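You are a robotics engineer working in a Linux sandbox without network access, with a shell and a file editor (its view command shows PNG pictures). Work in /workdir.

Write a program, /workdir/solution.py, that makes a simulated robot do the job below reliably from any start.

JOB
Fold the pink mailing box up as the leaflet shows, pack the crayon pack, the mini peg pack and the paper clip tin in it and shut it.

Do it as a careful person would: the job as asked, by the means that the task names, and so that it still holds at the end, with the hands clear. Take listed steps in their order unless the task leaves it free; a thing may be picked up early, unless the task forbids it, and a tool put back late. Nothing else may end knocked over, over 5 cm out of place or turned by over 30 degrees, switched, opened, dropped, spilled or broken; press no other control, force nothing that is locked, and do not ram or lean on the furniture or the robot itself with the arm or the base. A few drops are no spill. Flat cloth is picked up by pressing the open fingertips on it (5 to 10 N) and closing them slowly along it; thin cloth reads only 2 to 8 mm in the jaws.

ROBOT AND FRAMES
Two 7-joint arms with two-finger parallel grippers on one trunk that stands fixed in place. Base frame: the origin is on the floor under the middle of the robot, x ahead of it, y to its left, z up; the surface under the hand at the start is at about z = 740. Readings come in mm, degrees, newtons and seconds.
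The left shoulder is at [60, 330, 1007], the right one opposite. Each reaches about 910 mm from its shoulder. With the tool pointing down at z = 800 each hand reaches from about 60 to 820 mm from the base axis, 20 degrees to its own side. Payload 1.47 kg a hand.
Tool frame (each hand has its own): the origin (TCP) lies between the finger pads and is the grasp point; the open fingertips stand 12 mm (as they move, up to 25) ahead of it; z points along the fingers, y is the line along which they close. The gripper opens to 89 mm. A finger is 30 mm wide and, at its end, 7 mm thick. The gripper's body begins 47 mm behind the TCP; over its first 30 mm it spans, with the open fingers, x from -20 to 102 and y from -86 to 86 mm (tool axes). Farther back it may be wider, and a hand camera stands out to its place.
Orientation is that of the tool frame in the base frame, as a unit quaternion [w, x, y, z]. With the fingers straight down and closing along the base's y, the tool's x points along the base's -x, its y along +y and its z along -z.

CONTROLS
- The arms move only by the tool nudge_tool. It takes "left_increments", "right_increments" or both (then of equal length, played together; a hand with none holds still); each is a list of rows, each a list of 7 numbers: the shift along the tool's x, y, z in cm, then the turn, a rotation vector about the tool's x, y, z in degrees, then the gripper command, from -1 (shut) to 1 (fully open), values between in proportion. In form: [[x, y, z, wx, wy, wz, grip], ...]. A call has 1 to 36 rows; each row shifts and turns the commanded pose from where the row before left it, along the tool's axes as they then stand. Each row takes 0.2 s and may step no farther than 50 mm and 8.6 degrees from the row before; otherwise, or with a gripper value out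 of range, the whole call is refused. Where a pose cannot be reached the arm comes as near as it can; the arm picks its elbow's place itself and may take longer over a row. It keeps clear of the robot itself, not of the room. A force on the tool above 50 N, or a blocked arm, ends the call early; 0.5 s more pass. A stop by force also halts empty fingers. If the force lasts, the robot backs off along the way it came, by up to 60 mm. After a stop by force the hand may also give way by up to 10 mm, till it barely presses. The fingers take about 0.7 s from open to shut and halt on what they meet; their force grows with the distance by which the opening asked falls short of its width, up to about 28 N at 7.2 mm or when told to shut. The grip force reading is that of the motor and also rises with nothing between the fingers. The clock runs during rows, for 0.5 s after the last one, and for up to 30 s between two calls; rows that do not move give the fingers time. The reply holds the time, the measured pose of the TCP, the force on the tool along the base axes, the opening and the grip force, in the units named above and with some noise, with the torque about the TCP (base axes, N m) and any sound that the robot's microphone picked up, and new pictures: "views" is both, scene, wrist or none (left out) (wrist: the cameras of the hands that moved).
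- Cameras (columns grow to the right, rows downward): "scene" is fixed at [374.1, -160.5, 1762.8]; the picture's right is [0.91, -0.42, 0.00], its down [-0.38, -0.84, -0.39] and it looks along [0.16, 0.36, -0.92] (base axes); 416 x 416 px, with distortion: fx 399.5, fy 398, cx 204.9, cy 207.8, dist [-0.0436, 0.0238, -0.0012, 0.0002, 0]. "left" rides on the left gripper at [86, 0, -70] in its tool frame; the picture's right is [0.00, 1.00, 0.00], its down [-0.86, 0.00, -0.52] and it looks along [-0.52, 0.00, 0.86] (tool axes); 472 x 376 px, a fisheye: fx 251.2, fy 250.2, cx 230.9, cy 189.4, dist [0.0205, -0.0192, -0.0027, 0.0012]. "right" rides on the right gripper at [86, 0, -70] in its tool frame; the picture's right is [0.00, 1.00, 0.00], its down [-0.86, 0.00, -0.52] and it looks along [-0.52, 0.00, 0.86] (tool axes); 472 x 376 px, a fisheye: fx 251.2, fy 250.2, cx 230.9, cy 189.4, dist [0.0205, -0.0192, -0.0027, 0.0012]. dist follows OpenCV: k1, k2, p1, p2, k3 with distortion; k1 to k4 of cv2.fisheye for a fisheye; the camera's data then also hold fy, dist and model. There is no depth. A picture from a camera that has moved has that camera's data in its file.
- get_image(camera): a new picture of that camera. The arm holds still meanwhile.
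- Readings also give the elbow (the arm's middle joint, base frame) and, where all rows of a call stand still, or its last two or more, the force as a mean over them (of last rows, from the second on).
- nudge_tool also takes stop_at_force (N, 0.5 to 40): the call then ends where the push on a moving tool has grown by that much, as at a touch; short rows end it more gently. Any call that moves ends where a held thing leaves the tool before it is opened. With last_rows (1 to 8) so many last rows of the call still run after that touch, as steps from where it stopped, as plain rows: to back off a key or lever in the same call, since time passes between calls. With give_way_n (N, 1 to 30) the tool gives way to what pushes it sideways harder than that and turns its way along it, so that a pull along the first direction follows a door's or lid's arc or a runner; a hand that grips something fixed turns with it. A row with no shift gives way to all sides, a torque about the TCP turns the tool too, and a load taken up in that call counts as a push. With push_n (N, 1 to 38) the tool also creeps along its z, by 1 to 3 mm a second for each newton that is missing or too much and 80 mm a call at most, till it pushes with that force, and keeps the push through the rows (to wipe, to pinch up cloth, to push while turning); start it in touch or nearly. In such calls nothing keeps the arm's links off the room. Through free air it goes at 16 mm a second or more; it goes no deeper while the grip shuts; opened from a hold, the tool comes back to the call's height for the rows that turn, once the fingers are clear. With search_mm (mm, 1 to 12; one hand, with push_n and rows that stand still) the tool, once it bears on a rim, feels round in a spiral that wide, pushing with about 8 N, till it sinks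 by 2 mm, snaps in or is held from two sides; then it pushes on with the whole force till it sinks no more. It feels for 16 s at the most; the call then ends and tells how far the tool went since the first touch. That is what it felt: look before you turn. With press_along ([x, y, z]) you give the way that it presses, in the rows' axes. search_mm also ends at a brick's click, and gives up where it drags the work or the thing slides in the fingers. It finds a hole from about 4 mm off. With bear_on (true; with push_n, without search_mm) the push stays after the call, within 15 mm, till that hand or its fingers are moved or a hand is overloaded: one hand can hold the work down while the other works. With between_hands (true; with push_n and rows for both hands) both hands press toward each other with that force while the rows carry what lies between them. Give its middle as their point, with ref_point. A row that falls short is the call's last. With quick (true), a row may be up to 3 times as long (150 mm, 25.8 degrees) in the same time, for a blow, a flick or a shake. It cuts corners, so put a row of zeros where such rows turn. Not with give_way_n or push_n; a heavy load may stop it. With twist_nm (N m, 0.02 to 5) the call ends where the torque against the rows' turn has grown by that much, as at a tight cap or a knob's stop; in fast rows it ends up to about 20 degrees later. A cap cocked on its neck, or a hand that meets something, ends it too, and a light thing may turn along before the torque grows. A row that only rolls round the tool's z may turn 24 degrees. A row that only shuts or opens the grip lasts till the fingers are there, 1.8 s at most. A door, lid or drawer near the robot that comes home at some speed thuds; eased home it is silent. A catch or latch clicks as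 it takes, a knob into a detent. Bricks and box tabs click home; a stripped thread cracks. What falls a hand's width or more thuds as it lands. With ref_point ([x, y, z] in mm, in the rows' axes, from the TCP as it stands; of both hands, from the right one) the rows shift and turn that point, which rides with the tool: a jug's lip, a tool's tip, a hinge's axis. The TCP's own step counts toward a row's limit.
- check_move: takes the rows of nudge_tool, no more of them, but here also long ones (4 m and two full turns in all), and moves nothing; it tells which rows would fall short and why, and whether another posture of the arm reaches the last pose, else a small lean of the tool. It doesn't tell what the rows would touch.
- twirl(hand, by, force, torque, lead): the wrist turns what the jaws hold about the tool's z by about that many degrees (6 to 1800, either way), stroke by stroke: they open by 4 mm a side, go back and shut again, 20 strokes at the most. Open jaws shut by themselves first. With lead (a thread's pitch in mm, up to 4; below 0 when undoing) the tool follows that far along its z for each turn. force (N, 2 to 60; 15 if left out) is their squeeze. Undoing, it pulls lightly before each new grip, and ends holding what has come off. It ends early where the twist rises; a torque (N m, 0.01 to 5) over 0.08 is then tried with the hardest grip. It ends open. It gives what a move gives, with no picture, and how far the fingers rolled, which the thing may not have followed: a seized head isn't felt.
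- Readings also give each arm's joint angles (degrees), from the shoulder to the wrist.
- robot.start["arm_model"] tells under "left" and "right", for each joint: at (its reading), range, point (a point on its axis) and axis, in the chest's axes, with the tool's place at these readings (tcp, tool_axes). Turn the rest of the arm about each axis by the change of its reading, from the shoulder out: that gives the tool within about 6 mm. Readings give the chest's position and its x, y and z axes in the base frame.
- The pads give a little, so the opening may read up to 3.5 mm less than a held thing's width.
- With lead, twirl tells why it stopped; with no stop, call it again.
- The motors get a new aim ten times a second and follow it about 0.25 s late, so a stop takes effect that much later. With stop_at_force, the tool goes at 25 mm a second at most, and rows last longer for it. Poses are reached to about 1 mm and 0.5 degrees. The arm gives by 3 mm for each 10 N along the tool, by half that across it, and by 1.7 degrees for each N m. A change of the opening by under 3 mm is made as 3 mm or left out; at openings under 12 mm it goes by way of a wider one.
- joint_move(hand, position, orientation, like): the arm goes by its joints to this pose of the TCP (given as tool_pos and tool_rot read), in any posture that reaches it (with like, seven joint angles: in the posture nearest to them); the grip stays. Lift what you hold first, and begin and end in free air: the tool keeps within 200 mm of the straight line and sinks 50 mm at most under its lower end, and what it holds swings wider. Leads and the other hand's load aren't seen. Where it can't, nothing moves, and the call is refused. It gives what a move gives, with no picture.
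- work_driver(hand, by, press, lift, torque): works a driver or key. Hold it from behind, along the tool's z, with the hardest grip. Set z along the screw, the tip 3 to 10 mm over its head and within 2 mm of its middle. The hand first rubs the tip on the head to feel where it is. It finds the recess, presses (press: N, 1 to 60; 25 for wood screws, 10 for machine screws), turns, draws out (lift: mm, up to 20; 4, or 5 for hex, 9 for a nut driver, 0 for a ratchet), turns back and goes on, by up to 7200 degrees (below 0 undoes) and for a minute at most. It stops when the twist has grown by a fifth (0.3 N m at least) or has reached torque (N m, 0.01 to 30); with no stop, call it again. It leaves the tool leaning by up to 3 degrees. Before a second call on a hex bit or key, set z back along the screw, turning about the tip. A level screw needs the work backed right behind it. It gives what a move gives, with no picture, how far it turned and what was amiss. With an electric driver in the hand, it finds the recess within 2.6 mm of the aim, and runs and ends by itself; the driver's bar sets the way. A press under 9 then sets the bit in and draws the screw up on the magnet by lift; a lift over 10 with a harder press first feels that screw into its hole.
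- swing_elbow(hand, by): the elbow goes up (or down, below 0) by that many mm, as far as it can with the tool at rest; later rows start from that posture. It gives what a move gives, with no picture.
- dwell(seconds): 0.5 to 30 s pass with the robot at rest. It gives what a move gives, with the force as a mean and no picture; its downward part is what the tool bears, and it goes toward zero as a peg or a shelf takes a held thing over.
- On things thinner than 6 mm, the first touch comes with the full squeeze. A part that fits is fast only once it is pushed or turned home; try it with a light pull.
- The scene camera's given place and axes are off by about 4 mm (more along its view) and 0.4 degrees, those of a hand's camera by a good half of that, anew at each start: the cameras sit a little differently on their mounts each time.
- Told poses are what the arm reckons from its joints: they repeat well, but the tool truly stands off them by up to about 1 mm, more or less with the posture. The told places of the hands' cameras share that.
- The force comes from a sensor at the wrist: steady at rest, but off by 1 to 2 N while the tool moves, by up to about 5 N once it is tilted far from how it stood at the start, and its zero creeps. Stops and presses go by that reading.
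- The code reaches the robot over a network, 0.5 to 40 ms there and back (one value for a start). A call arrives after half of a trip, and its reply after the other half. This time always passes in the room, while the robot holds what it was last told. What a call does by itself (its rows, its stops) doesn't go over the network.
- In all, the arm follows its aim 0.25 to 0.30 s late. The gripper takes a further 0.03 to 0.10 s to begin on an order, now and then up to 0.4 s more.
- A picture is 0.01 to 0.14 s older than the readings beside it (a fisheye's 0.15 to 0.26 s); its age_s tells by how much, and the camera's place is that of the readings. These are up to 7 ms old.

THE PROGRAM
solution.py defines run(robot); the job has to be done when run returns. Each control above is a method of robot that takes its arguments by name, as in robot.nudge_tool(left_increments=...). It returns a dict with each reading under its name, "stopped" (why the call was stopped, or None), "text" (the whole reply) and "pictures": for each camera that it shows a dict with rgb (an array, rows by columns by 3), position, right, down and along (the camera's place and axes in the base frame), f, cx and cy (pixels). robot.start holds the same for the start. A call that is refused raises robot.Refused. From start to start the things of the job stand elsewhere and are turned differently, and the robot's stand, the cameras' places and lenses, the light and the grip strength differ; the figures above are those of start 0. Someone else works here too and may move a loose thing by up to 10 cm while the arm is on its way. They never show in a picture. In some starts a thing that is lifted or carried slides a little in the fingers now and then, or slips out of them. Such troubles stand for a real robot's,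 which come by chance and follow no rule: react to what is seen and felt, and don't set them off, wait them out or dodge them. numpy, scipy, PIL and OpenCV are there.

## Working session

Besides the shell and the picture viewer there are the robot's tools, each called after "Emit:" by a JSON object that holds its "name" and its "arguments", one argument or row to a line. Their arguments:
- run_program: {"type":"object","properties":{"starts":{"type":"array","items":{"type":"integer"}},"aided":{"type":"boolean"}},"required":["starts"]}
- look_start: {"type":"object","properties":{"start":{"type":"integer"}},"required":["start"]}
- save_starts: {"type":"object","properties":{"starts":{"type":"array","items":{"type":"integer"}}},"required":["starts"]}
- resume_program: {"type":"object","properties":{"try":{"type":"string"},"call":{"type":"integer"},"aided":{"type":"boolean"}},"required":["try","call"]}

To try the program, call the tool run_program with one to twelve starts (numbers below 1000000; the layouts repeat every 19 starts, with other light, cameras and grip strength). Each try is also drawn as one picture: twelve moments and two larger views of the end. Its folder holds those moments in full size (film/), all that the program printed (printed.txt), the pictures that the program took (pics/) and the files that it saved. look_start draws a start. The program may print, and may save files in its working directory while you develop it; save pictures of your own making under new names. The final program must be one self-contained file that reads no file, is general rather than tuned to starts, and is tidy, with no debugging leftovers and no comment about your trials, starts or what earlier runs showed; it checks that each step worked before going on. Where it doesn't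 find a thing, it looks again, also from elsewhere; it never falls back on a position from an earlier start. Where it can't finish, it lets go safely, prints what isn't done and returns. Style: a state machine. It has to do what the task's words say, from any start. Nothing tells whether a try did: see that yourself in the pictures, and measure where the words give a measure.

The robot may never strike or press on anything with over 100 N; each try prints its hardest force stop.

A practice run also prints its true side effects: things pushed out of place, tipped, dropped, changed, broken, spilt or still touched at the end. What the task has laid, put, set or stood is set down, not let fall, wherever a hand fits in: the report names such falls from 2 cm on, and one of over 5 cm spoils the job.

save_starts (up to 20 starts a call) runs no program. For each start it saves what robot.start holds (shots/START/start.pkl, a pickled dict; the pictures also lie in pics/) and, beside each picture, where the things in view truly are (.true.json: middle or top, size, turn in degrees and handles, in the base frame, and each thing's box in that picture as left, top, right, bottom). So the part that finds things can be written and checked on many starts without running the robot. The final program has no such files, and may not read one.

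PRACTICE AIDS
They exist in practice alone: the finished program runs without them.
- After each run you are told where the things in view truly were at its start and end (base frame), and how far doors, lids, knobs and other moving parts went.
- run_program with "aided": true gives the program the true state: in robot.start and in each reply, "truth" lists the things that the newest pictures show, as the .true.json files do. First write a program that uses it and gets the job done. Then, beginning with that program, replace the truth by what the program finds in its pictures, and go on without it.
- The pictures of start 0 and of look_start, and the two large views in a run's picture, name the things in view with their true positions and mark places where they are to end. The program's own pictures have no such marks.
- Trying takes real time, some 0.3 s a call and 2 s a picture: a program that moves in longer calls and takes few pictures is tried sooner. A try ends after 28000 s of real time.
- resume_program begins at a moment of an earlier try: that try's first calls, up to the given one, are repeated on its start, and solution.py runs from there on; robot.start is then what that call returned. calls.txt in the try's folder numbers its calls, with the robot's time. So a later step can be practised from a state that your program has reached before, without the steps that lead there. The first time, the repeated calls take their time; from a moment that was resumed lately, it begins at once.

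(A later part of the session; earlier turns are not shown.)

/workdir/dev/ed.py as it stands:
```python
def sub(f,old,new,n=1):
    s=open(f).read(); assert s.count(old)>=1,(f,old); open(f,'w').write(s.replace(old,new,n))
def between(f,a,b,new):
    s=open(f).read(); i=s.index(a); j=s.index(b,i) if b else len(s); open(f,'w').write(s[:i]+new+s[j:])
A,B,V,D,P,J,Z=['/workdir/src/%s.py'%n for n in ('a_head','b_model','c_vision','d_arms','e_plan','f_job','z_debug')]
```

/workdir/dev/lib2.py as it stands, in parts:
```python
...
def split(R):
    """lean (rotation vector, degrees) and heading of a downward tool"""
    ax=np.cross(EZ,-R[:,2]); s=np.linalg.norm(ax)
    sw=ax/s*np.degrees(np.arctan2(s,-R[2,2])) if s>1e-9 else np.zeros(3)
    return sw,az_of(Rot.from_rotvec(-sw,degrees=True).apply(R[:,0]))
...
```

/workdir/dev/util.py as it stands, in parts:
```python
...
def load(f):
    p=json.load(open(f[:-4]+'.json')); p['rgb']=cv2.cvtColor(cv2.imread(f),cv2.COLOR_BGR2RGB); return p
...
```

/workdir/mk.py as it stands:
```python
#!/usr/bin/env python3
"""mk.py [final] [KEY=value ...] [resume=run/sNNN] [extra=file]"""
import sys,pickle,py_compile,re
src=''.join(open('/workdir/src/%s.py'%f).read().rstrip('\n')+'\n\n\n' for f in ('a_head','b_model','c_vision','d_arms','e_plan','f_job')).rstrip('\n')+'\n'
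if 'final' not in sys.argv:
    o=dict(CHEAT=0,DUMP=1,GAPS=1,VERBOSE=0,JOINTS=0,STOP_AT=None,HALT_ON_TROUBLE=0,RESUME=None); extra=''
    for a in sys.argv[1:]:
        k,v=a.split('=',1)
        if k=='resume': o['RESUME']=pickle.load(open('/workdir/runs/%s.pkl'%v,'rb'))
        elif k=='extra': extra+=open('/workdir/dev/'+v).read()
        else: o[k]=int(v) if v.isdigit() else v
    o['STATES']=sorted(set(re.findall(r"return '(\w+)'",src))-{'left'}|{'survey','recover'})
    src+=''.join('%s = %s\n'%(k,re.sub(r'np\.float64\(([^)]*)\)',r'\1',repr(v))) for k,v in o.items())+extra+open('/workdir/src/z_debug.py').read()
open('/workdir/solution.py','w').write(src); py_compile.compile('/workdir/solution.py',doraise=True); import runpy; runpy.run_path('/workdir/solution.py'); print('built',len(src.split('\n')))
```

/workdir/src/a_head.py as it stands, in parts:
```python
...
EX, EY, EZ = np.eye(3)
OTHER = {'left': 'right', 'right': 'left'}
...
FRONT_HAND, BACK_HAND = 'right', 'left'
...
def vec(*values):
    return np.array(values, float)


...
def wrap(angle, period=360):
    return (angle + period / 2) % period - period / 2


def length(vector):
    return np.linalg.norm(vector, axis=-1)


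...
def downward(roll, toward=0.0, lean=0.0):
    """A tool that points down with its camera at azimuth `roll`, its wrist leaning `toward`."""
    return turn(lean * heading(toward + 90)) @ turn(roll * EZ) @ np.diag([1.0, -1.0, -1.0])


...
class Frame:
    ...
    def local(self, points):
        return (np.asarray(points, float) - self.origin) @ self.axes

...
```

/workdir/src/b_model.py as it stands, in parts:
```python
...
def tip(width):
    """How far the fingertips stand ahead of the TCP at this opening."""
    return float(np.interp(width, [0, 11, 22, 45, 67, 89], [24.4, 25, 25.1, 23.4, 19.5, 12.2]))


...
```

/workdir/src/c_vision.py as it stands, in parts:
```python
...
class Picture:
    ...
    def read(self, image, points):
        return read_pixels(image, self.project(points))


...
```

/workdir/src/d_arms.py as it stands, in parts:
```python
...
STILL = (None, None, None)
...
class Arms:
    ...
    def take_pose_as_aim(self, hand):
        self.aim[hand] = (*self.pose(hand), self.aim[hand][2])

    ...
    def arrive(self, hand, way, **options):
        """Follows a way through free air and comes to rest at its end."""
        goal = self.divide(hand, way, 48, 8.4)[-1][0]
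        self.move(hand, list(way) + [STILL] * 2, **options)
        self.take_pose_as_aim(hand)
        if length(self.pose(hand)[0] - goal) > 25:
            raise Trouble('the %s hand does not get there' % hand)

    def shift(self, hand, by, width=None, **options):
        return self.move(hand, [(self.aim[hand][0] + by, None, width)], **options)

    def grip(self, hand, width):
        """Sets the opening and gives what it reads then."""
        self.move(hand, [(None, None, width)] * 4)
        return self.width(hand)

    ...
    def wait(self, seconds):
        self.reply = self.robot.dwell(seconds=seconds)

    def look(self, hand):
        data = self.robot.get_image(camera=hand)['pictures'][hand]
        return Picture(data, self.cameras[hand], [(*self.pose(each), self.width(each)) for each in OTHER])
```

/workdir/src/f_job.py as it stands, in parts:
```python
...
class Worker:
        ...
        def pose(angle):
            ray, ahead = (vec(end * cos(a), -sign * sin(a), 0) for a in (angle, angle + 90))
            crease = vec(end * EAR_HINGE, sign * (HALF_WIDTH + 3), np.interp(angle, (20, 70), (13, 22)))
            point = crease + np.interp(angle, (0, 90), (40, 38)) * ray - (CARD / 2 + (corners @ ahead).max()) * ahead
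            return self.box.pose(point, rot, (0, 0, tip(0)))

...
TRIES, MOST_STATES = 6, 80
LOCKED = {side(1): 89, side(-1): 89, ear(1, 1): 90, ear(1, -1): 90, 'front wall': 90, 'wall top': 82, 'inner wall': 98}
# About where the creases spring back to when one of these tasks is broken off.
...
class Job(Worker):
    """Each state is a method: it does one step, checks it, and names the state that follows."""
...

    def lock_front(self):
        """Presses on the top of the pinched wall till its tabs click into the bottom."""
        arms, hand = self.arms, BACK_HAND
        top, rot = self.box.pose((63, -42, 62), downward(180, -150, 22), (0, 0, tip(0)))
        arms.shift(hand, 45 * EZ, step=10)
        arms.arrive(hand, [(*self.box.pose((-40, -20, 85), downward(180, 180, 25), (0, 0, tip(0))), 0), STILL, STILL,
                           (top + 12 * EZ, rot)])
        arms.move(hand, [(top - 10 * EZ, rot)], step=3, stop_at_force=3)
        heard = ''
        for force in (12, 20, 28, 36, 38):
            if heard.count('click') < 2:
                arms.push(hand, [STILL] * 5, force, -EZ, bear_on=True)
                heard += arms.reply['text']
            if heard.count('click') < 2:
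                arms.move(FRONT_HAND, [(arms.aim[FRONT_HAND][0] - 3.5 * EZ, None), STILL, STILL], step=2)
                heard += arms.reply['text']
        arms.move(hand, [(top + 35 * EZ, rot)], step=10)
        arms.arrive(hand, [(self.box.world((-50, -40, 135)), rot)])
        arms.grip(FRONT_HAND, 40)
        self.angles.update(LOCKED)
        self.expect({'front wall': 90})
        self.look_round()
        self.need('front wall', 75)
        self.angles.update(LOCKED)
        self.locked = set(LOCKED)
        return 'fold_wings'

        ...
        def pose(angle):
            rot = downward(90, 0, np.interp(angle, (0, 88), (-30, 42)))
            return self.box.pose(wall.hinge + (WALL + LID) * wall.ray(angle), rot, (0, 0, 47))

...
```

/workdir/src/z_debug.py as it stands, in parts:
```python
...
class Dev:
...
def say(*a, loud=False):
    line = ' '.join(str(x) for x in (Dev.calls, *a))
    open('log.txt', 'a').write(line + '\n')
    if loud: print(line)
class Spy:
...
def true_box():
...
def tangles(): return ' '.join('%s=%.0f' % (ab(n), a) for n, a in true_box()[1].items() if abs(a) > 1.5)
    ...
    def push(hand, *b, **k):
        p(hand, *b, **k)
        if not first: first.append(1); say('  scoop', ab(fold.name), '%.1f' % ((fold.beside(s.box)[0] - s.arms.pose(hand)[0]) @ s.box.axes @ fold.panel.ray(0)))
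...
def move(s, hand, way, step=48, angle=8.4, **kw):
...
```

```bash
cd /workdir && cat > dev/x20.py <<'E'
def _probe(self):
    arms, hand = self.arms, BACK_HAND
    arms.wait(0.5); say('now', *[self.box.local(arms.pose(h)[0]) for h in OTHER], *[arms.force(h) @ self.box.axes for h in OTHER], tangles())
    for n in ('inner wall', 'front wall', 'wall top', 'left front ear', 'right front ear', 'inside top'):
        t = Dev.truth.get(n); say(n, n in Dev.fresh, t and true_box()[0].local(vec(*t['centre'])), t and t.get('now'))
    say('box', self.box.local(true_box()[0].origin), wrap(true_box()[0].angle - self.box.angle))
    arms.look('left'); arms.look('right')
    arms.shift(hand, 10 * EZ, step=4); arms.take_pose_as_aim(FRONT_HAND)
    arms.shift(FRONT_HAND, 3 * EZ, step=2); arms.wait(1); say(tangles())
    arms.shift(hand, -15 * EZ, step=3, stop_at_force=3)
    for force in (12, 20, 28, 36):
        arms.push(hand, [STILL] * 5, force, -EZ, bear_on=True)
    raise Halt
Job.lock_front = _probe
E
python3 - <<'E'
import pickle
d=pickle.load(open('/workdir/runs/081_start48/s196.pkl','rb')); d['calls']=204; d['widths']['left']=0; pickle.dump(d,open('/workdir/runs/081_start48/s204.pkl','wb'))
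E
./mk.py VERBOSE=1 HALT_ON_TROUBLE=1 resume=081_start48/s204 extra=x20.py
```

```text
built 1941
```

Emit:
{"name": "resume_program", "arguments": {
  "try": "081_start48",
  "call": 204,
  "aided": true
}}

```text
start 48: the program ran to its end; ended at 464 s after 11 calls; force stops 0; side effects: parcel front is still touched; parcel roll is still touched; parcel inner is still touched; picture: runs/083_start48/film.png
truly, at the start (base frame, mm): pink mailing box middle [453.0, -26.0, 741.0], turned -148.0 degrees; crayon pack middle [502.0, -369.0, 748.0], turned 1.0 degrees; pink mailing box inside top [454.0, -27.0, 743.0], turned -148.0 degrees; mini peg pack middle [571.0, 352.0, 748.0], turned 95.0 degrees; paper clip tin middle [641.0, -339.0, 748.0], turned 34.0 degrees; pink mailing box left front ear middle [501.0, 112.0, 741.0], turned to -0.0 degrees (shut 90.0, open 0.0); pink mailing box left side middle [549.0, 34.0, 741.0], turned to -0.0 degrees (shut 90.0, open 0.0); pink mailing box front wall middle [404.0, 53.0, 741.0], turned to -0.0 degrees (shut 90.0, open 0.0); pink mailing box wall top middle [388.0, 79.0, 741.0], turned to -0.0 degrees (shut 90.0, open 0.0); pink mailing box inner wall middle [373.0, 104.0, 741.0], turned to -0.0 degrees (shut 90.0, open 0.0); pink mailing box right lid wing middle [464.0, -236.0, 741.0], turned to 0.0 degrees (shut 90.0, open 0.0); pink mailing box left back ear middle [598.0, -45.0, 741.0], turned to 0.0 degrees (shut 90.0, open 0.0); pink mailing box right back ear middle [406.0, -164.0, 741.0], turned to 0.0 degrees (shut 90.0, open 0.0); box leaflet middle [779.0, 76.0, 873.0], turned -74.0 degrees; pink mailing box right front ear middle [308.0, -7.0, 741.0], turned to -0.0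 degrees (shut 90.0, open 0.0); pink mailing box back wall middle [502.0, -105.0, 741.0], turned to -0.0 degrees (shut 90.0, open 0.0)
truly, at the end (base frame, mm): pink mailing box middle [442.0, -47.0, 744.0], turned 1.0 degrees; crayon pack middle [502.0, -369.0, 748.0], turned 1.0 degrees; pink mailing box inside top [442.0, -46.0, 745.0], turned 1.0 degrees; mini peg pack middle [571.0, 352.0, 748.0], turned 95.0 degrees; paper clip tin middle [641.0, -339.0, 748.0], turned 34.0 degrees; pink mailing box right front ear middle [500.0, -111.0, 767.0], turned to 89.6 degrees (shut 90.0, open 0.0); pink mailing box wall top middle [443.0, -113.0, 795.0], turned to 83.4 degrees (shut 90.0, open 0.0); pink mailing box inner wall middle [443.0, -109.0, 769.0], turned to 97.1 degrees (shut 90.0, open 0.0); pink mailing box front wall middle [443.0, -115.0, 768.0], turned to 89.6 degrees (shut 90.0, open 0.0); pink mailing box left front ear middle [386.0, -113.0, 767.0], turned to 89.6 degrees (shut 90.0, open 0.0); pink mailing box left side middle [356.0, -50.0, 771.0], turned to 91.1 degrees (shut 90.0, open 0.0); pink mailing box right side middle [528.0, -47.0, 771.0], turned to 91.2 degrees (shut 90.0, open 0.0); pink mailing box left back ear middle [385.0, 14.0, 772.0], turned to 90.5 degrees (shut 90.0, open 0.0); pink mailing box right back ear middle [498.0, 15.0, 772.0], turned to 90.3 degrees (shut 90.0, open 0.0); pink mailing box back wall middle [441.0, 46.0, 747.0], turned to -1.8 degrees (shut 90.0, open 0.0); pink mailing box lid middle [439.0, 134.0, 747.0], turned to -0.7 degrees (shut 90.0, open 0.0)
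truly, parts that move: pink mailing box left front ear turns from 90 (shut) to 0 (open) degrees: -0 at the start, -0 to 93.6 on the way, 89.6 at the end; pink mailing box left side turns from 90 (shut) to 0 (open) degrees: -0 at the start, -0 to 91.9 on the way, 91.1 at the end; pink mailing box front wall turns from 90 (shut) to 0 (open) degrees: -0 at the start, -0 to 91 on the way, 89.6 at the end; pink mailing box wall top turns from 90 (shut) to 0 (open) degrees: -0 at the start, -0 to 83.4 on the way, 83.4 at the end; pink mailing box inner wall turns from 90 (shut) to 0 (open) degrees: -0 at the start, -0 to 138.8 on the way, 97.1 at the end; pink mailing box right lid wing turns from 90 (shut) to 0 (open) degrees: 0 at the start, 0 to 0 on the way, 0 at the end; pink mailing box left back ear turns from 90 (shut) to 0 (open) degrees: 0 at the start, 0 to 95.2 on the way, 90.5 at the end; pink mailing box right back ear turns from 90 (shut) to 0 (open) degrees: 0 at the start, 0 to 94.9 on the way, 90.3 at the end
215 END lock_front t=463 S+=91 S-=91 FE+=90 FE-=90 BE+=90 BE-=90 BW=-2 FW=90 WT=83 IW=97
```

```bash
cd /workdir && sed -E 's/ +/ /g; s/S\+.*FW/FW/' runs/083_start48/log.txt | cut -c1-150 | head -24; ls runs/083_start48/pics | grep png | tail -3
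```

```text
204 == lock_front t=451 FW=90 WT=61 IW=119
205 now [ 57.7 -45.3 81.2] [66.5 39. 44.5] [-10. -6.6 28. ] [ 7.8 -4. 15.5] FW=90 WT=61 IW=119
205 inner wall True [61.3 0. 32. ] 118.6
205 front wall True [67.3 -0. 28. ] 90.4
205 wall top True [64.3 -0. 56. ] 61.0
205 left front ear True [ 64. -56. 27.] 90.0
205 right front ear True [63.7 57. 27. ] 90.0
205 inside top False None None
205 box [3. 2.3 0. ] 0.15994304938317327
208 l [ 56.7 -44.9 81.4] off 10 F [-2.9 -1.4 11.1] w 0.0 FW=90 WT=61 IW=118
209 r [65.9 39.1 44.6] off 3 F [ 4.1 -1.1 8.9] w 9.2 FW=90 WT=61 IW=118
210 FW=90 WT=61 IW=118
211 l [ 56. -45.6 81.9] off 6 F [-1.5 0.1 2.2] w 0.0 FW=90 WT=61 IW=118
212 l [ 56.8 -45.4 81.6] off 1 F [-4.2 -1.9 12.1] w 0.0 FW=90 WT=61 IW=118
213 l [ 57.3 -45.4 81.4] off 1 F [-6.3 -3.6 20.1] w 0.0 FW=90 WT=62 IW=118
214 l [ 57.9 -44.9 81. ] off 1 F [-8.8 -6.5 28.3] w 0.0 FW=90 WT=62 IW=117
215 heard: click, click
215 l [ 59.1 -44.6 78.8] off 3 F [-9.9 -7.6 34.9] w 0.0 FW=90 WT=83 IW=97
215 END lock_front t=463 FW=90 WT=83 IW=97
245_left.png
246_right.png
```

```bash
cd /workdir && cat > dev/x20.py <<'E'
def _probe(self):
    arms, hand = self.arms, BACK_HAND
    arms.shift(hand, 14 * EZ, step=4); arms.take_pose_as_aim(FRONT_HAND)
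    arms.shift(FRONT_HAND, 3 * EZ, step=2); arms.wait(1); say(tangles())
    arms.shift(hand, -15 * EZ, step=3, stop_at_force=3)
    d = self.box.axes @ vec(-0.35, -0.2, -1); d /= length(d)
    for force in (12, 16, 20, 24, 28, 32, 36):
        arms.push(hand, [STILL] * 5, force, d, bear_on=True)
        say('aim', self.box.local(arms.aim[hand][0]), arms.reply['text'].split('clock')[0][-160:].replace('\n', ' ') if force == 12 else '')
        if 'click' in arms.reply['text']: break
    raise Halt
Job.lock_front = _probe
E
./mk.py VERBOSE=1 HALT_ON_TROUBLE=1 resume=081_start48/s204 extra=x20.py
```

```text
built 1939
```

Emit:
{"name": "resume_program", "arguments": {
  "try": "081_start48",
  "call": 204,
  "aided": true
}}

```text
start 48: the program ran to its end; ended at 468 s after 11 calls; force stops 0; side effects: parcel front is still touched; parcel roll is still touched; parcel inner is still touched; picture: runs/084_start48/film.png
truly, at the start (base frame, mm): pink mailing box middle [453.0, -26.0, 741.0], turned -148.0 degrees; crayon pack middle [502.0, -369.0, 748.0], turned 1.0 degrees; pink mailing box inside top [454.0, -27.0, 743.0], turned -148.0 degrees; mini peg pack middle [571.0, 352.0, 748.0], turned 95.0 degrees; paper clip tin middle [641.0, -339.0, 748.0], turned 34.0 degrees; pink mailing box left front ear middle [501.0, 112.0, 741.0], turned to -0.0 degrees (shut 90.0, open 0.0); pink mailing box left side middle [549.0, 34.0, 741.0], turned to -0.0 degrees (shut 90.0, open 0.0); pink mailing box front wall middle [404.0, 53.0, 741.0], turned to -0.0 degrees (shut 90.0, open 0.0); pink mailing box wall top middle [388.0, 79.0, 741.0], turned to -0.0 degrees (shut 90.0, open 0.0); pink mailing box inner wall middle [373.0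, 104.0, 741.0], turned to -0.0 degrees (shut 90.0, open 0.0); pink mailing box right lid wing middle [464.0, -236.0, 741.0], turned to 0.0 degrees (shut 90.0, open 0.0); pink mailing box left back ear middle [598.0, -45.0, 741.0], turned to 0.0 degrees (shut 90.0, open 0.0); pink mailing box right back ear middle [406.0, -164.0, 741.0], turned to 0.0 degrees (shut 90.0, open 0.0); box leaflet middle [779.0, 76.0, 873.0], turned -74.0 degrees; pink mailing box right front ear middle [308.0, -7.0, 741.0], turned to -0.0 degrees (shut 90.0, open 0.0); pink mailing box back wall middle [502.0, -105.0, 741.0], turned to -0.0 degrees (shut 90.0, open 0.0)
truly, at the end (base frame, mm): pink mailing box middle [442.0, -46.0, 742.0], turned 0.0 degrees; crayon pack middle [502.0, -369.0, 748.0], turned 1.0 degrees; pink mailing box inside top [442.0, -45.0, 743.0], turned 0.0 degrees; mini peg pack middle [571.0, 352.0, 748.0], turned 95.0 degrees; paper clip tin middle [641.0, -339.0, 748.0], turned 34.0 degrees; pink mailing box right front ear middle [498.0, -109.0, 767.0], turned to 89.9 degrees (shut 90.0, open 0.0); pink mailing box wall top middle [442.0, -109.0, 796.0], turned to 63.2 degrees (shut 90.0, open 0.0); pink mailing box inner wall middle [442.0, -107.0, 771.0], turned to 116.5 degrees (shut 90.0, open 0.0); pink mailing box front wall middle [442.0, -113.0, 768.0], turned to 90.4 degrees (shut 90.0, open 0.0); pink mailing box left front ear middle [386.0, -110.0, 767.0], turned to 89.9 degrees (shut 90.0, open 0.0); pink mailing box right side middle [527.0, -46.0, 768.0], turned to 91.6 degrees (shut 90.0, open 0.0); pink mailing box left side middle [356.0, -47.0, 768.0], turned to 91.6 degrees (shut 90.0, open 0.0); pink mailing box left back ear middle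 [385.0, 16.0, 767.0], turned to 90.5 degrees (shut 90.0, open 0.0); pink mailing box right back ear middle [498.0, 17.0, 767.0], turned to 90.3 degrees (shut 90.0, open 0.0); pink mailing box back wall middle [441.0, 47.0, 742.0], turned to -0.1 degrees (shut 90.0, open 0.0); pink mailing box lid middle [440.0, 135.0, 742.0], turned to 0.0 degrees (shut 90.0, open 0.0)
truly, parts that move: pink mailing box left front ear turns from 90 (shut) to 0 (open) degrees: -0 at the start, -0 to 90 on the way, 89.9 at the end; pink mailing box left side turns from 90 (shut) to 0 (open) degrees: -0 at the start, -0 to 91.7 on the way, 91.6 at the end; pink mailing box front wall turns from 90 (shut) to 0 (open) degrees: -0 at the start, -0 to 90.5 on the way, 90.4 at the end; pink mailing box wall top turns from 90 (shut) to 0 (open) degrees: -0 at the start, -0 to 63.2 on the way, 63.2 at the end; pink mailing box inner wall turns from 90 (shut) to 0 (open) degrees: -0 at the start, -0 to 118.8 on the way, 116.5 at the end; pink mailing box right lid wing turns from 90 (shut) to 0 (open) degrees: 0 at the start, 0 to 0 on the way, 0 at the end; pink mailing box left back ear turns from 90 (shut) to 0 (open) degrees: 0 at the start, 0 to 90.5 on the way, 90.5 at the end; pink mailing box right back ear turns from 90 (shut) to 0 (open) degrees: 0 at the start, 0 to 90.3 on the way, 90.3 at the end
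215 END lock_front t=467 S+=92 S-=92 FE+=90 FE-=90 BE+=90 BE-=90 FW=90 WT=63 IW=116
```

```bash
cd /workdir && sed -E 's/ +/ /g; s/S\+.*FW/FW/' runs/084_start48/log.txt | cut -c1-220 | grep -v 'aim.*\] $' | head -24
```

```text
204 == lock_front t=451 FW=90 WT=61 IW=119
205 l [ 56.5 -45.1 81.9] off 13 F [-1.7 -0.4 4.9] w 0.0 FW=90 WT=61 IW=119
206 r [65.7 38.9 44.5] off 3 F [ 4.3 -1.3 9. ] w 9.2 FW=90 WT=61 IW=119
207 FW=90 WT=61 IW=119
208 l [ 56. -45.6 82.3] off 3 F [-0.8 0.3 1.8] w 0.0 FW=90 WT=61 IW=119
209 l [ 55.9 -45.8 81.5] off 1 F [-1.3 -0.5 13. ] w 0.0 FW=90 WT=61 IW=119
210 l [ 55.8 -45.9 81.3] off 0 F [-0.4 0. 18.1] w 0.0 FW=90 WT=61 IW=119
211 l [ 55.7 -46. 81.2] off 0 F [-0.3 -0.4 22.3] w 0.0 FW=90 WT=61 IW=119
212 l [ 55.6 -46.1 81.1] off 0 F [-0.1 -0.6 26.6] w 0.0 FW=90 WT=61 IW=118
213 l [ 55.5 -46.3 80.8] off 0 F [ 0.1 -1. 30.7] w 0.0 FW=90 WT=61 IW=118
214 l [ 55.5 -46.4 80.7] off 0 F [-1. -2. 36.5] w 0.0 FW=90 WT=62 IW=118
215 l [ 55.2 -46.5 80.5] off 0 F [-0.1 -1. 39.9] w 0.0 FW=90 WT=63 IW=116
215 END lock_front t=467 FW=90 WT=63 IW=116
```

```bash
cd /workdir && cat > dev/x20.py <<'E'
def _probe(self):
    arms, hand = self.arms, BACK_HAND
    arms.shift(hand, 14 * EZ, step=4); arms.take_pose_as_aim(FRONT_HAND)
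    arms.shift(FRONT_HAND, 3 * EZ, step=2)
    arms.shift(hand, -15 * EZ, step=3, stop_at_force=3)
    arms.push(hand, [STILL] * 5, 12, -EZ, bear_on=True)
    arms.grip(FRONT_HAND, 13)
    say(true_box()[0].local(vec(*Dev.truth['inner wall']['centre'])), [Dev.truth[n]['now'] for n in ('front wall', 'wall top', 'inner wall')])
    for force in (12, 16, 20, 24, 28, 32, 36):
        arms.push(hand, [STILL] * 5, force, -EZ, bear_on=True)
        if 'click' in arms.reply['text']: break
    raise Halt
Job.lock_front = _probe
E
./mk.py VERBOSE=1 HALT_ON_TROUBLE=1 resume=081_start48/s204 extra=x20.py
```

```text
built 1940
```

Emit:
{"name": "resume_program", "arguments": {
  "try": "081_start48",
  "call": 204,
  "aided": true
}}

```text
start 48: the program ran to its end; ended at 470 s after 12 calls; force stops 0; side effects: parcel front is still touched; parcel roll is still touched; parcel inner is still touched; picture: runs/085_start48/film.png
truly, at the start (base frame, mm): pink mailing box middle [453.0, -26.0, 741.0], turned -148.0 degrees; crayon pack middle [502.0, -369.0, 748.0], turned 1.0 degrees; pink mailing box inside top [454.0, -27.0, 743.0], turned -148.0 degrees; mini peg pack middle [571.0, 352.0, 748.0], turned 95.0 degrees; paper clip tin middle [641.0, -339.0, 748.0], turned 34.0 degrees; pink mailing box left front ear middle [501.0, 112.0, 741.0], turned to -0.0 degrees (shut 90.0, open 0.0); pink mailing box left side middle [549.0, 34.0, 741.0], turned to -0.0 degrees (shut 90.0, open 0.0); pink mailing box front wall middle [404.0, 53.0, 741.0], turned to -0.0 degrees (shut 90.0, open 0.0); pink mailing box wall top middle [388.0, 79.0, 741.0], turned to -0.0 degrees (shut 90.0, open 0.0); pink mailing box inner wall middle [373.0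, 104.0, 741.0], turned to -0.0 degrees (shut 90.0, open 0.0); pink mailing box right lid wing middle [464.0, -236.0, 741.0], turned to 0.0 degrees (shut 90.0, open 0.0); pink mailing box left back ear middle [598.0, -45.0, 741.0], turned to 0.0 degrees (shut 90.0, open 0.0); pink mailing box right back ear middle [406.0, -164.0, 741.0], turned to 0.0 degrees (shut 90.0, open 0.0); box leaflet middle [779.0, 76.0, 873.0], turned -74.0 degrees; pink mailing box right front ear middle [308.0, -7.0, 741.0], turned to -0.0 degrees (shut 90.0, open 0.0); pink mailing box back wall middle [502.0, -105.0, 741.0], turned to -0.0 degrees (shut 90.0, open 0.0)
truly, at the end (base frame, mm): pink mailing box middle [442.0, -48.0, 745.0], turned 1.0 degrees; crayon pack middle [502.0, -369.0, 748.0], turned 1.0 degrees; pink mailing box inside top [442.0, -47.0, 747.0], turned 1.0 degrees; mini peg pack middle [571.0, 352.0, 748.0], turned 95.0 degrees; paper clip tin middle [641.0, -339.0, 748.0], turned 34.0 degrees; pink mailing box right front ear middle [500.0, -112.0, 767.0], turned to 89.6 degrees (shut 90.0, open 0.0); pink mailing box wall top middle [443.0, -115.0, 796.0], turned to 69.5 degrees (shut 90.0, open 0.0); pink mailing box inner wall middle [443.0, -109.0, 771.0], turned to 109.0 degrees (shut 90.0, open 0.0); pink mailing box front wall middle [443.0, -116.0, 768.0], turned to 89.9 degrees (shut 90.0, open 0.0); pink mailing box left front ear middle [386.0, -114.0, 767.0], turned to 89.6 degrees (shut 90.0, open 0.0); pink mailing box right side middle [528.0, -48.0, 772.0], turned to 91.2 degrees (shut 90.0, open 0.0); pink mailing box left side middle [356.0, -51.0, 772.0], turned to 91.0 degrees (shut 90.0, open 0.0); pink mailing box left back ear middle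 [384.0, 12.0, 775.0], turned to 90.5 degrees (shut 90.0, open 0.0); pink mailing box right back ear middle [498.0, 14.0, 775.0], turned to 90.3 degrees (shut 90.0, open 0.0); pink mailing box back wall middle [441.0, 45.0, 750.0], turned to -1.3 degrees (shut 90.0, open 0.0); pink mailing box lid middle [439.0, 133.0, 753.0], turned to -0.3 degrees (shut 90.0, open 0.0)
truly, parts that move: pink mailing box left front ear turns from 90 (shut) to 0 (open) degrees: -0 at the start, -0 to 90 on the way, 89.6 at the end; pink mailing box left side turns from 90 (shut) to 0 (open) degrees: -0 at the start, -0 to 91.7 on the way, 91 at the end; pink mailing box front wall turns from 90 (shut) to 0 (open) degrees: -0 at the start, -0 to 90.5 on the way, 89.9 at the end; pink mailing box wall top turns from 90 (shut) to 0 (open) degrees: -0 at the start, -0 to 69.5 on the way, 69.5 at the end; pink mailing box inner wall turns from 90 (shut) to 0 (open) degrees: -0 at the start, -0 to 118.8 on the way, 109 at the end; pink mailing box right lid wing turns from 90 (shut) to 0 (open) degrees: 0 at the start, 0 to 0 on the way, 0 at the end; pink mailing box left back ear turns from 90 (shut) to 0 (open) degrees: 0 at the start, 0 to 90.5 on the way, 90.5 at the end; pink mailing box right back ear turns from 90 (shut) to 0 (open) degrees: 0 at the start, 0 to 90.3 on the way, 90.3 at the end
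216 END lock_front t=469 S+=91 S-=91 FE+=90 FE-=90 BE+=90 BE-=90 FW=90 WT=70 IW=109
```

```bash
cd /workdir && sed -E 's/ +/ /g; s/S\+.*FW/FW/' runs/085_start48/log.txt | cut -c1-120 | tail -n +4 | head -16
```

```text
207 l [ 56. -45.6 82.3] off 3 F [-0.9 0.3 1.8] w 0.0 FW=90 WT=61 IW=119
208 l [ 56.4 -45.4 81.6] off 1 F [-4. -1.7 11.7] w 0.0 FW=90 WT=61 IW=119
209 r [65.7 39.7 45. ] off 3 F [-1.3 0.2 2.1] w 13.6 FW=90 WT=61 IW=114
209 [59. 0.2 32. ] [89.9, 60.7, 114.0]
210 l [ 57.8 -45.5 81.5] off 1 F [-1.7 -1. 11.1] w 0.0 FW=90 WT=61 IW=114
211 l [ 59.5 -45.4 81.4] off 2 F [-3.2 -2.8 17.3] w 0.0 FW=90 WT=62 IW=113
212 l [ 58.4 -45.2 80.6] off 1 F [-5.5 -4. 19.8] w 0.0 FW=90 WT=69 IW=109
213 l [ 58.9 -45.1 80.5] off 1 F [-6.1 -5.6 24.5] w 0.0 FW=90 WT=69 IW=109
214 l [ 59.6 -45.2 80.3] off 1 F [-6.8 -5.9 28.8] w 0.0 FW=90 WT=69 IW=109
215 l [ 60.5 -44.9 80.3] off 1 F [-7.7 -6.6 32. ] w 0.0 FW=90 WT=70 IW=109
216 l [ 61. -44.8 80.3] off 1 F [-8.1 -7.1 36.1] w 0.0 FW=90 WT=70 IW=109
216 END lock_front t=469 FW=90 WT=70 IW=109
```

```bash
cd /workdir && cat > dev/x20.py <<'E'
def _probe(self):
    arms, hand = self.arms, BACK_HAND
    arms.shift(hand, 14 * EZ, step=4); arms.take_pose_as_aim(FRONT_HAND)
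    arms.shift(FRONT_HAND, 3 * EZ, step=2)
    arms.shift(hand, -15 * EZ, step=3, stop_at_force=3)
    d = self.box.axes @ vec(-0.3, -0.2, -1); d /= length(d)
    for force in (12, 20, 28, 34, 34, 34):
        arms.push(hand, [STILL] * 5, force, d, bear_on=True)
        if 'click' in arms.reply['text']: break
        arms.move(FRONT_HAND, [(arms.aim[FRONT_HAND][0] - 3.5 * EZ, None), STILL, STILL], step=2)
        if 'click' in arms.reply['text']: break
    arms.shift(hand, 40 * EZ, step=10); arms.grip(FRONT_HAND, 40)
    raise Halt
Job.lock_front = _probe
E
./mk.py VERBOSE=1 HALT_ON_TROUBLE=1 resume=081_start48/s204 extra=x20.py
```

```text
built 1941
```

Emit:
{"name": "resume_program", "arguments": {
  "try": "081_start48",
  "call": 204,
  "aided": true
}}

```text
start 48: the program ran to its end; ended at 474 s after 15 calls; force stops 0; side effects: none; picture: runs/086_start48/film.png
truly, at the start (base frame, mm): pink mailing box middle [453.0, -26.0, 741.0], turned -148.0 degrees; crayon pack middle [502.0, -369.0, 748.0], turned 1.0 degrees; pink mailing box inside top [454.0, -27.0, 743.0], turned -148.0 degrees; mini peg pack middle [571.0, 352.0, 748.0], turned 95.0 degrees; paper clip tin middle [641.0, -339.0, 748.0], turned 34.0 degrees; pink mailing box left front ear middle [501.0, 112.0, 741.0], turned to -0.0 degrees (shut 90.0, open 0.0); pink mailing box left side middle [549.0, 34.0, 741.0], turned to -0.0 degrees (shut 90.0, open 0.0); pink mailing box front wall middle [404.0, 53.0, 741.0], turned to -0.0 degrees (shut 90.0, open 0.0); pink mailing box wall top middle [388.0, 79.0, 741.0], turned to -0.0 degrees (shut 90.0, open 0.0); pink mailing box inner wall middle [373.0, 104.0, 741.0], turned to -0.0 degrees (shut 90.0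, open 0.0); pink mailing box right lid wing middle [464.0, -236.0, 741.0], turned to 0.0 degrees (shut 90.0, open 0.0); pink mailing box left back ear middle [598.0, -45.0, 741.0], turned to 0.0 degrees (shut 90.0, open 0.0); pink mailing box right back ear middle [406.0, -164.0, 741.0], turned to 0.0 degrees (shut 90.0, open 0.0); box leaflet middle [779.0, 76.0, 873.0], turned -74.0 degrees; pink mailing box right front ear middle [308.0, -7.0, 741.0], turned to -0.0 degrees (shut 90.0, open 0.0); pink mailing box back wall middle [502.0, -105.0, 741.0], turned to -0.0 degrees (shut 90.0, open 0.0)
truly, at the end (base frame, mm): pink mailing box middle [442.0, -46.0, 741.0], turned 1.0 degrees; crayon pack middle [502.0, -369.0, 748.0], turned 1.0 degrees; pink mailing box inside top [442.0, -45.0, 743.0], turned 1.0 degrees; mini peg pack middle [571.0, 352.0, 748.0], turned 95.0 degrees; paper clip tin middle [641.0, -339.0, 748.0], turned 34.0 degrees; pink mailing box right front ear middle [499.0, -109.0, 767.0], turned to 89.6 degrees (shut 90.0, open 0.0); pink mailing box front wall middle [443.0, -113.0, 768.0], turned to 89.5 degrees (shut 90.0, open 0.0); pink mailing box inner wall middle [443.0, -106.0, 768.0], turned to 86.7 degrees (shut 90.0, open 0.0); pink mailing box wall top middle [443.0, -110.0, 794.0], turned to 92.6 degrees (shut 90.0, open 0.0); pink mailing box left front ear middle [386.0, -110.0, 768.0], turned to 89.6 degrees (shut 90.0, open 0.0); pink mailing box right side middle [528.0, -45.0, 768.0], turned to 91.1 degrees (shut 90.0, open 0.0); pink mailing box left side middle [356.0, -47.0, 768.0], turned to 90.7 degrees (shut 90.0, open 0.0); pink mailing box left back ear middle [385.0, 16.0, 768.0], turned to 90.5 degrees (shut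 90.0, open 0.0); pink mailing box right back ear middle [498.0, 17.0, 767.0], turned to 90.3 degrees (shut 90.0, open 0.0); pink mailing box back wall middle [441.0, 47.0, 741.0], turned to 0.0 degrees (shut 90.0, open 0.0); pink mailing box lid middle [440.0, 135.0, 742.0], turned to 0.0 degrees (shut 90.0, open 0.0)
truly, parts that move: pink mailing box left front ear turns from 90 (shut) to 0 (open) degrees: -0 at the start, -0 to 90 on the way, 89.6 at the end; pink mailing box left side turns from 90 (shut) to 0 (open) degrees: -0 at the start, -0 to 91.7 on the way, 90.7 at the end; pink mailing box front wall turns from 90 (shut) to 0 (open) degrees: -0 at the start, -0 to 90.5 on the way, 89.5 at the end; pink mailing box wall top turns from 90 (shut) to 0 (open) degrees: -0 at the start, -0 to 94.1 on the way, 92.6 at the end; pink mailing box inner wall turns from 90 (shut) to 0 (open) degrees: -0 at the start, -0 to 118.8 on the way, 86.7 at the end; pink mailing box right lid wing turns from 90 (shut) to 0 (open) degrees: 0 at the start, 0 to 0 on the way, 0 at the end; pink mailing box left back ear turns from 90 (shut) to 0 (open) degrees: 0 at the start, 0 to 90.5 on the way, 90.5 at the end; pink mailing box right back ear turns from 90 (shut) to 0 (open) degrees: 0 at the start, 0 to 90.3 on the way, 90.3 at the end
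219 END lock_front t=474 S+=91 S-=91 FE+=90 FE-=90 BE+=90 BE-=90 FW=90 WT=93 IW=87
```

```bash
cd /workdir && sed -E 's/ +/ /g; s/S\+.*FW/FW/' runs/086_start48/log.txt | cut -c1-120 | tail -n +5 | head -16
```

```text
208 l [ 55.8 -45.7 81.5] off 1 F [-1.4 -0.7 13.1] w 0.0 FW=90 WT=61 IW=119
209 r [65.4 38.5 44.5] off 1 F [ 0.9 -4.9 8.2] w 9.2 FW=90 WT=61 IW=119
210 l [ 55.8 -45.7 81.2] off 0 F [-2. -1.1 21.6] w 0.0 FW=90 WT=61 IW=118
211 r [65.5 38.7 44.4] off 4 F [ 2.9 -8.4 16.7] w 9.2 FW=90 WT=62 IW=118
212 l [ 55.6 -45.9 80.4] off 1 F [-1.2 -0.4 30.4] w 0.0 FW=90 WT=67 IW=113
213 r [65.2 39.1 43.7] off 7 F [ 4.5 -9. 22.4] w 9.2 FW=90 WT=68 IW=112
214 l [ 55.4 -45.8 79.9] off 1 F [-1.7 -0.3 36.9] w 0.0 FW=90 WT=70 IW=110
215 r [65.7 40.9 33.6] off 2 F [0.3 0.8 6.1] w 9.5 FW=90 WT=71 IW=109
216 l [ 55.4 -45.8 79.9] off 0 F [-2. -1. 37.6] w 0.0 FW=90 WT=71 IW=109
217 heard: click, click
217 r [65.5 41. 31. ] off 2 F [ 0.9 -1.1 9.6] w 9.2 FW=90 WT=94 IW=86
218 l [ 48.1 -52. 91.7] off 30 F [-0.5 -0.3 0.1] w 0.0 FW=90 WT=94 IW=86
218 [24, 15, 25, 133, -11, 11, 148] reach 275 
219 r [65.7 41.2 31.2] off 3 F [0.3 0.1 1.2] w 40.5 FW=90 WT=93 IW=87
219 END lock_front t=474 FW=90 WT=93 IW=87
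```

```bash
cd /workdir && python3 - <<'E'
exec(open('dev/ed.py').read())
between(J,"    def lock_front(self):","        arms.move(hand, [(top + 35 * EZ, rot)], step=10)",'''    def lock_front(self):
        """Presses on the top of the pinched wall till its tabs click into the bottom, and then home.

        The pinching fingers help by sliding down; the leaning hand aims inward so as not to tip the box.
        """
        arms, hand = self.arms, BACK_HAND
        top, rot = self.box.pose((63, -42, 62), downward(180, -150, 22), (0, 0, tip(0)))
        down = self.box.axes @ -downward(180, -150, -19)[:, 2] * -1
        arms.shift(hand, 45 * EZ, step=10)
        arms.arrive(hand, [(*self.box.pose((-40, -20, 85), downward(180, 180, 25), (0, 0, tip(0))), 0), STILL, STILL,
                           (top + 12 * EZ, rot)])
        arms.move(hand, [(top - 10 * EZ, rot)], step=3, stop_at_force=3)
        heard = ''
        for force in (12, 20, 28, 34, 34, 34):
            if 'click' not in heard:
                arms.push(hand, [STILL] * 5, force, down, bear_on=True)
                heard += arms.reply['text']
            if 'click' not in heard:
                arms.move(FRONT_HAND, [(arms.aim[FRONT_HAND][0] - 3.5 * EZ, None), STILL, STILL], step=2)
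                heard += arms.reply['text']
        arms.grip(FRONT_HAND, 18)
        arms.push(hand, [STILL] * 8, 32, down, bear_on=True)
''')
sub(J,"self.box.axes @ -downward(180, -150, -19)[:, 2] * -1","self.box.axes @ downward(180, -150, -19)[:, 2]")
sub(J,"'wall top': 82, 'inner wall': 98}","'wall top': 90, 'inner wall': 90}")
E
python3 -c "
exec(open('/workdir/src/a_head.py').read()); print(downward(180,-150,-19)[:,2])"; ./mk.py VERBOSE=1 HALT_ON_TROUBLE=1 STOP_AT=fold_wings resume=081_start48/s196
```

```text
[-0.28195029 -0.16278408 -0.94551858]
built 1933
```

Emit:
{"name": "resume_program", "arguments": {
  "try": "081_start48",
  "call": 196,
  "aided": true
}}

```text
start 48: the program ran to its end; ended at 480 s after 23 calls; force stops 0; side effects: none; picture: runs/087_start48/film.png
truly, at the start (base frame, mm): pink mailing box middle [453.0, -26.0, 741.0], turned -148.0 degrees; crayon pack middle [502.0, -369.0, 748.0], turned 1.0 degrees; pink mailing box inside top [454.0, -27.0, 743.0], turned -148.0 degrees; mini peg pack middle [571.0, 352.0, 748.0], turned 95.0 degrees; paper clip tin middle [641.0, -339.0, 748.0], turned 34.0 degrees; pink mailing box left front ear middle [501.0, 112.0, 741.0], turned to -0.0 degrees (shut 90.0, open 0.0); pink mailing box left side middle [549.0, 34.0, 741.0], turned to -0.0 degrees (shut 90.0, open 0.0); pink mailing box front wall middle [404.0, 53.0, 741.0], turned to -0.0 degrees (shut 90.0, open 0.0); pink mailing box wall top middle [388.0, 79.0, 741.0], turned to -0.0 degrees (shut 90.0, open 0.0); pink mailing box inner wall middle [373.0, 104.0, 741.0], turned to -0.0 degrees (shut 90.0, open 0.0); pink mailing box right lid wing middle [464.0, -236.0, 741.0], turned to 0.0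 degrees (shut 90.0, open 0.0); pink mailing box left back ear middle [598.0, -45.0, 741.0], turned to 0.0 degrees (shut 90.0, open 0.0); pink mailing box right back ear middle [406.0, -164.0, 741.0], turned to 0.0 degrees (shut 90.0, open 0.0); box leaflet middle [779.0, 76.0, 873.0], turned -74.0 degrees; pink mailing box right front ear middle [308.0, -7.0, 741.0], turned to -0.0 degrees (shut 90.0, open 0.0); pink mailing box back wall middle [502.0, -105.0, 741.0], turned to -0.0 degrees (shut 90.0, open 0.0)
truly, at the end (base frame, mm): pink mailing box middle [439.0, -46.0, 742.0], turned -1.0 degrees; crayon pack middle [502.0, -369.0, 748.0], turned 1.0 degrees; pink mailing box inside top [439.0, -44.0, 743.0], turned -1.0 degrees; mini peg pack middle [571.0, 352.0, 748.0], turned 95.0 degrees; paper clip tin middle [641.0, -339.0, 748.0], turned 34.0 degrees; pink mailing box right side middle [524.0, -47.0, 768.0], turned to 91.3 degrees (shut 90.0, open 0.0); pink mailing box wall top middle [438.0, -109.0, 794.0], turned to 93.3 degrees (shut 90.0, open 0.0); pink mailing box right front ear middle [495.0, -110.0, 767.0], turned to 89.6 degrees (shut 90.0, open 0.0); pink mailing box right back ear middle [496.0, 17.0, 767.0], turned to 90.3 degrees (shut 90.0, open 0.0); pink mailing box inner wall middle [438.0, -105.0, 768.0], turned to 85.9 degrees (shut 90.0, open 0.0); pink mailing box front wall middle [438.0, -113.0, 768.0], turned to 89.5 degrees (shut 90.0, open 0.0); pink mailing box left front ear middle [381.0, -109.0, 767.0], turned to 89.6 degrees (shut 90.0, open 0.0); pink mailing box left back ear middle [383.0, 18.0, 767.0], turned to 90.5 degrees (shut 90.0, open 0.0); pink mailing box left side middle [353.0, -45.0, 768.0], turned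 to 91.3 degrees (shut 90.0, open 0.0); pink mailing box back wall middle [440.0, 47.0, 742.0], turned to -0.0 degrees (shut 90.0, open 0.0); pink mailing box lid flap middle [441.0, 219.0, 741.0], turned to 0.0 degrees (shut 90.0, open 0.0)
truly, parts that move: pink mailing box left front ear turns from 90 (shut) to 0 (open) degrees: -0 at the start, -0 to 93.6 on the way, 89.6 at the end; pink mailing box left side turns from 90 (shut) to 0 (open) degrees: -0 at the start, -0 to 91.9 on the way, 91.3 at the end; pink mailing box front wall turns from 90 (shut) to 0 (open) degrees: -0 at the start, -0 to 91 on the way, 89.5 at the end; pink mailing box wall top turns from 90 (shut) to 0 (open) degrees: -0 at the start, -0 to 94.9 on the way, 93.3 at the end; pink mailing box inner wall turns from 90 (shut) to 0 (open) degrees: -0 at the start, -0 to 138.8 on the way, 85.9 at the end; pink mailing box right lid wing turns from 90 (shut) to 0 (open) degrees: 0 at the start, 0 to 0 on the way, 0 at the end; pink mailing box left back ear turns from 90 (shut) to 0 (open) degrees: 0 at the start, 0 to 95.2 on the way, 90.5 at the end; pink mailing box right back ear turns from 90 (shut) to 0 (open) degrees: 0 at the start, 0 to 94.9 on the way, 90.3 at the end
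219 END fold_wings t=480 S+=91 S-=91 FE+=90 FE-=90 BE+=90 BE-=90 FW=90 WT=93 IW=86
```

```bash
cd /workdir && sed -E 's/ +/ /g; s/S\+.*FW/FW/' runs/087_start48/log.txt | cut -c1-120 | tail -n +4 | head -22
```

```text
199 l [ 55.1 -45.5 82.4] off 8 F [-0.9 -0.8 1.4] w 0.0 FW=90 WT=56 IW=122
200 l [ 55.1 -45.8 81.4] off 1 F [-1.3 -1.1 13.1] w 0.0 FW=90 WT=58 IW=121
201 r [65.8 37.7 44.8] off 3 F [ 4.3 -3.1 8.1] w 9.2 FW=90 WT=59 IW=120
202 l [ 54.8 -45.9 81. ] off 1 F [-2.3 -1.7 21.5] w 0.0 FW=90 WT=60 IW=120
203 r [65.7 37.9 44.7] off 6 F [ 4.5 -4.7 14. ] w 9.2 FW=90 WT=60 IW=119
204 l [ 54.6 -45.7 80.6] off 0 F [-2.8 -2.8 31.7] w 0.0 FW=90 WT=62 IW=118
205 r [65.7 38.2 43.9] off 8 F [ 6. -7.1 20.1] w 9.2 FW=90 WT=67 IW=113
206 l [ 54.3 -45.7 79.7] off 1 F [-2.9 -2.4 38.1] w 0.0 FW=90 WT=69 IW=111
207 r [65.8 39.7 37.8] off 6 F [ 4.6 -2.1 13.2] w 9.2 FW=90 WT=71 IW=109
208 l [ 54.3 -45.5 79.6] off 0 F [-2.9 -2.6 38.2] w 0.0 FW=90 WT=71 IW=109
209 heard: click, click
209 r [65.6 39.8 35.1] off 7 F [ 4.8 -1.2 13.9] w 9.2 FW=90 WT=92 IW=88
210 r [65.3 39.4 35.1] off 7 F [ 0.3 -0.1 1.2] w 17.7 FW=90 WT=95 IW=86
211 l [ 53.7 -45.4 77.1] off 3 F [-2.2 -2.8 36.7] w 0.0 FW=90 WT=95 IW=86
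212 l [ 48.3 -52. 93.9] off 27 F [-0.5 -0.5 0.1] w 0.0 FW=90 WT=93 IW=86
212 [23, 15, 26, 130, -11, 16, 148] reach 264 
213 l [-49.4 -39.9 135.6] off 1 F [-0.4 -0.5 0.1] w 0.0 FW=90 WT=93 IW=86
214 r [65.5 39.9 34.8] off 1 F [ 0.5 -0.1 1.3] w 39.6 FW=90 WT=93 IW=86
215 l [-384. -8.6 219.9] off 1 F [-0.3 -0.6 0.2] w 88.7 FW=90 WT=93 IW=86
216 r [ 60.4 -1.7 162.5] off 8 F [0. 0.3 0.6] w 88.7 FW=90 WT=93 IW=86
218 r [ 19.8 70.3 169.6] off 1 F [0.2 0.1 0.9] w 88.7 FW=90 WT=93 IW=86
219 m01 err [-0.5 0.3 -0.1] moved [ 2. -0.8] -0.8 FW 89/90 IW 90/86 
```

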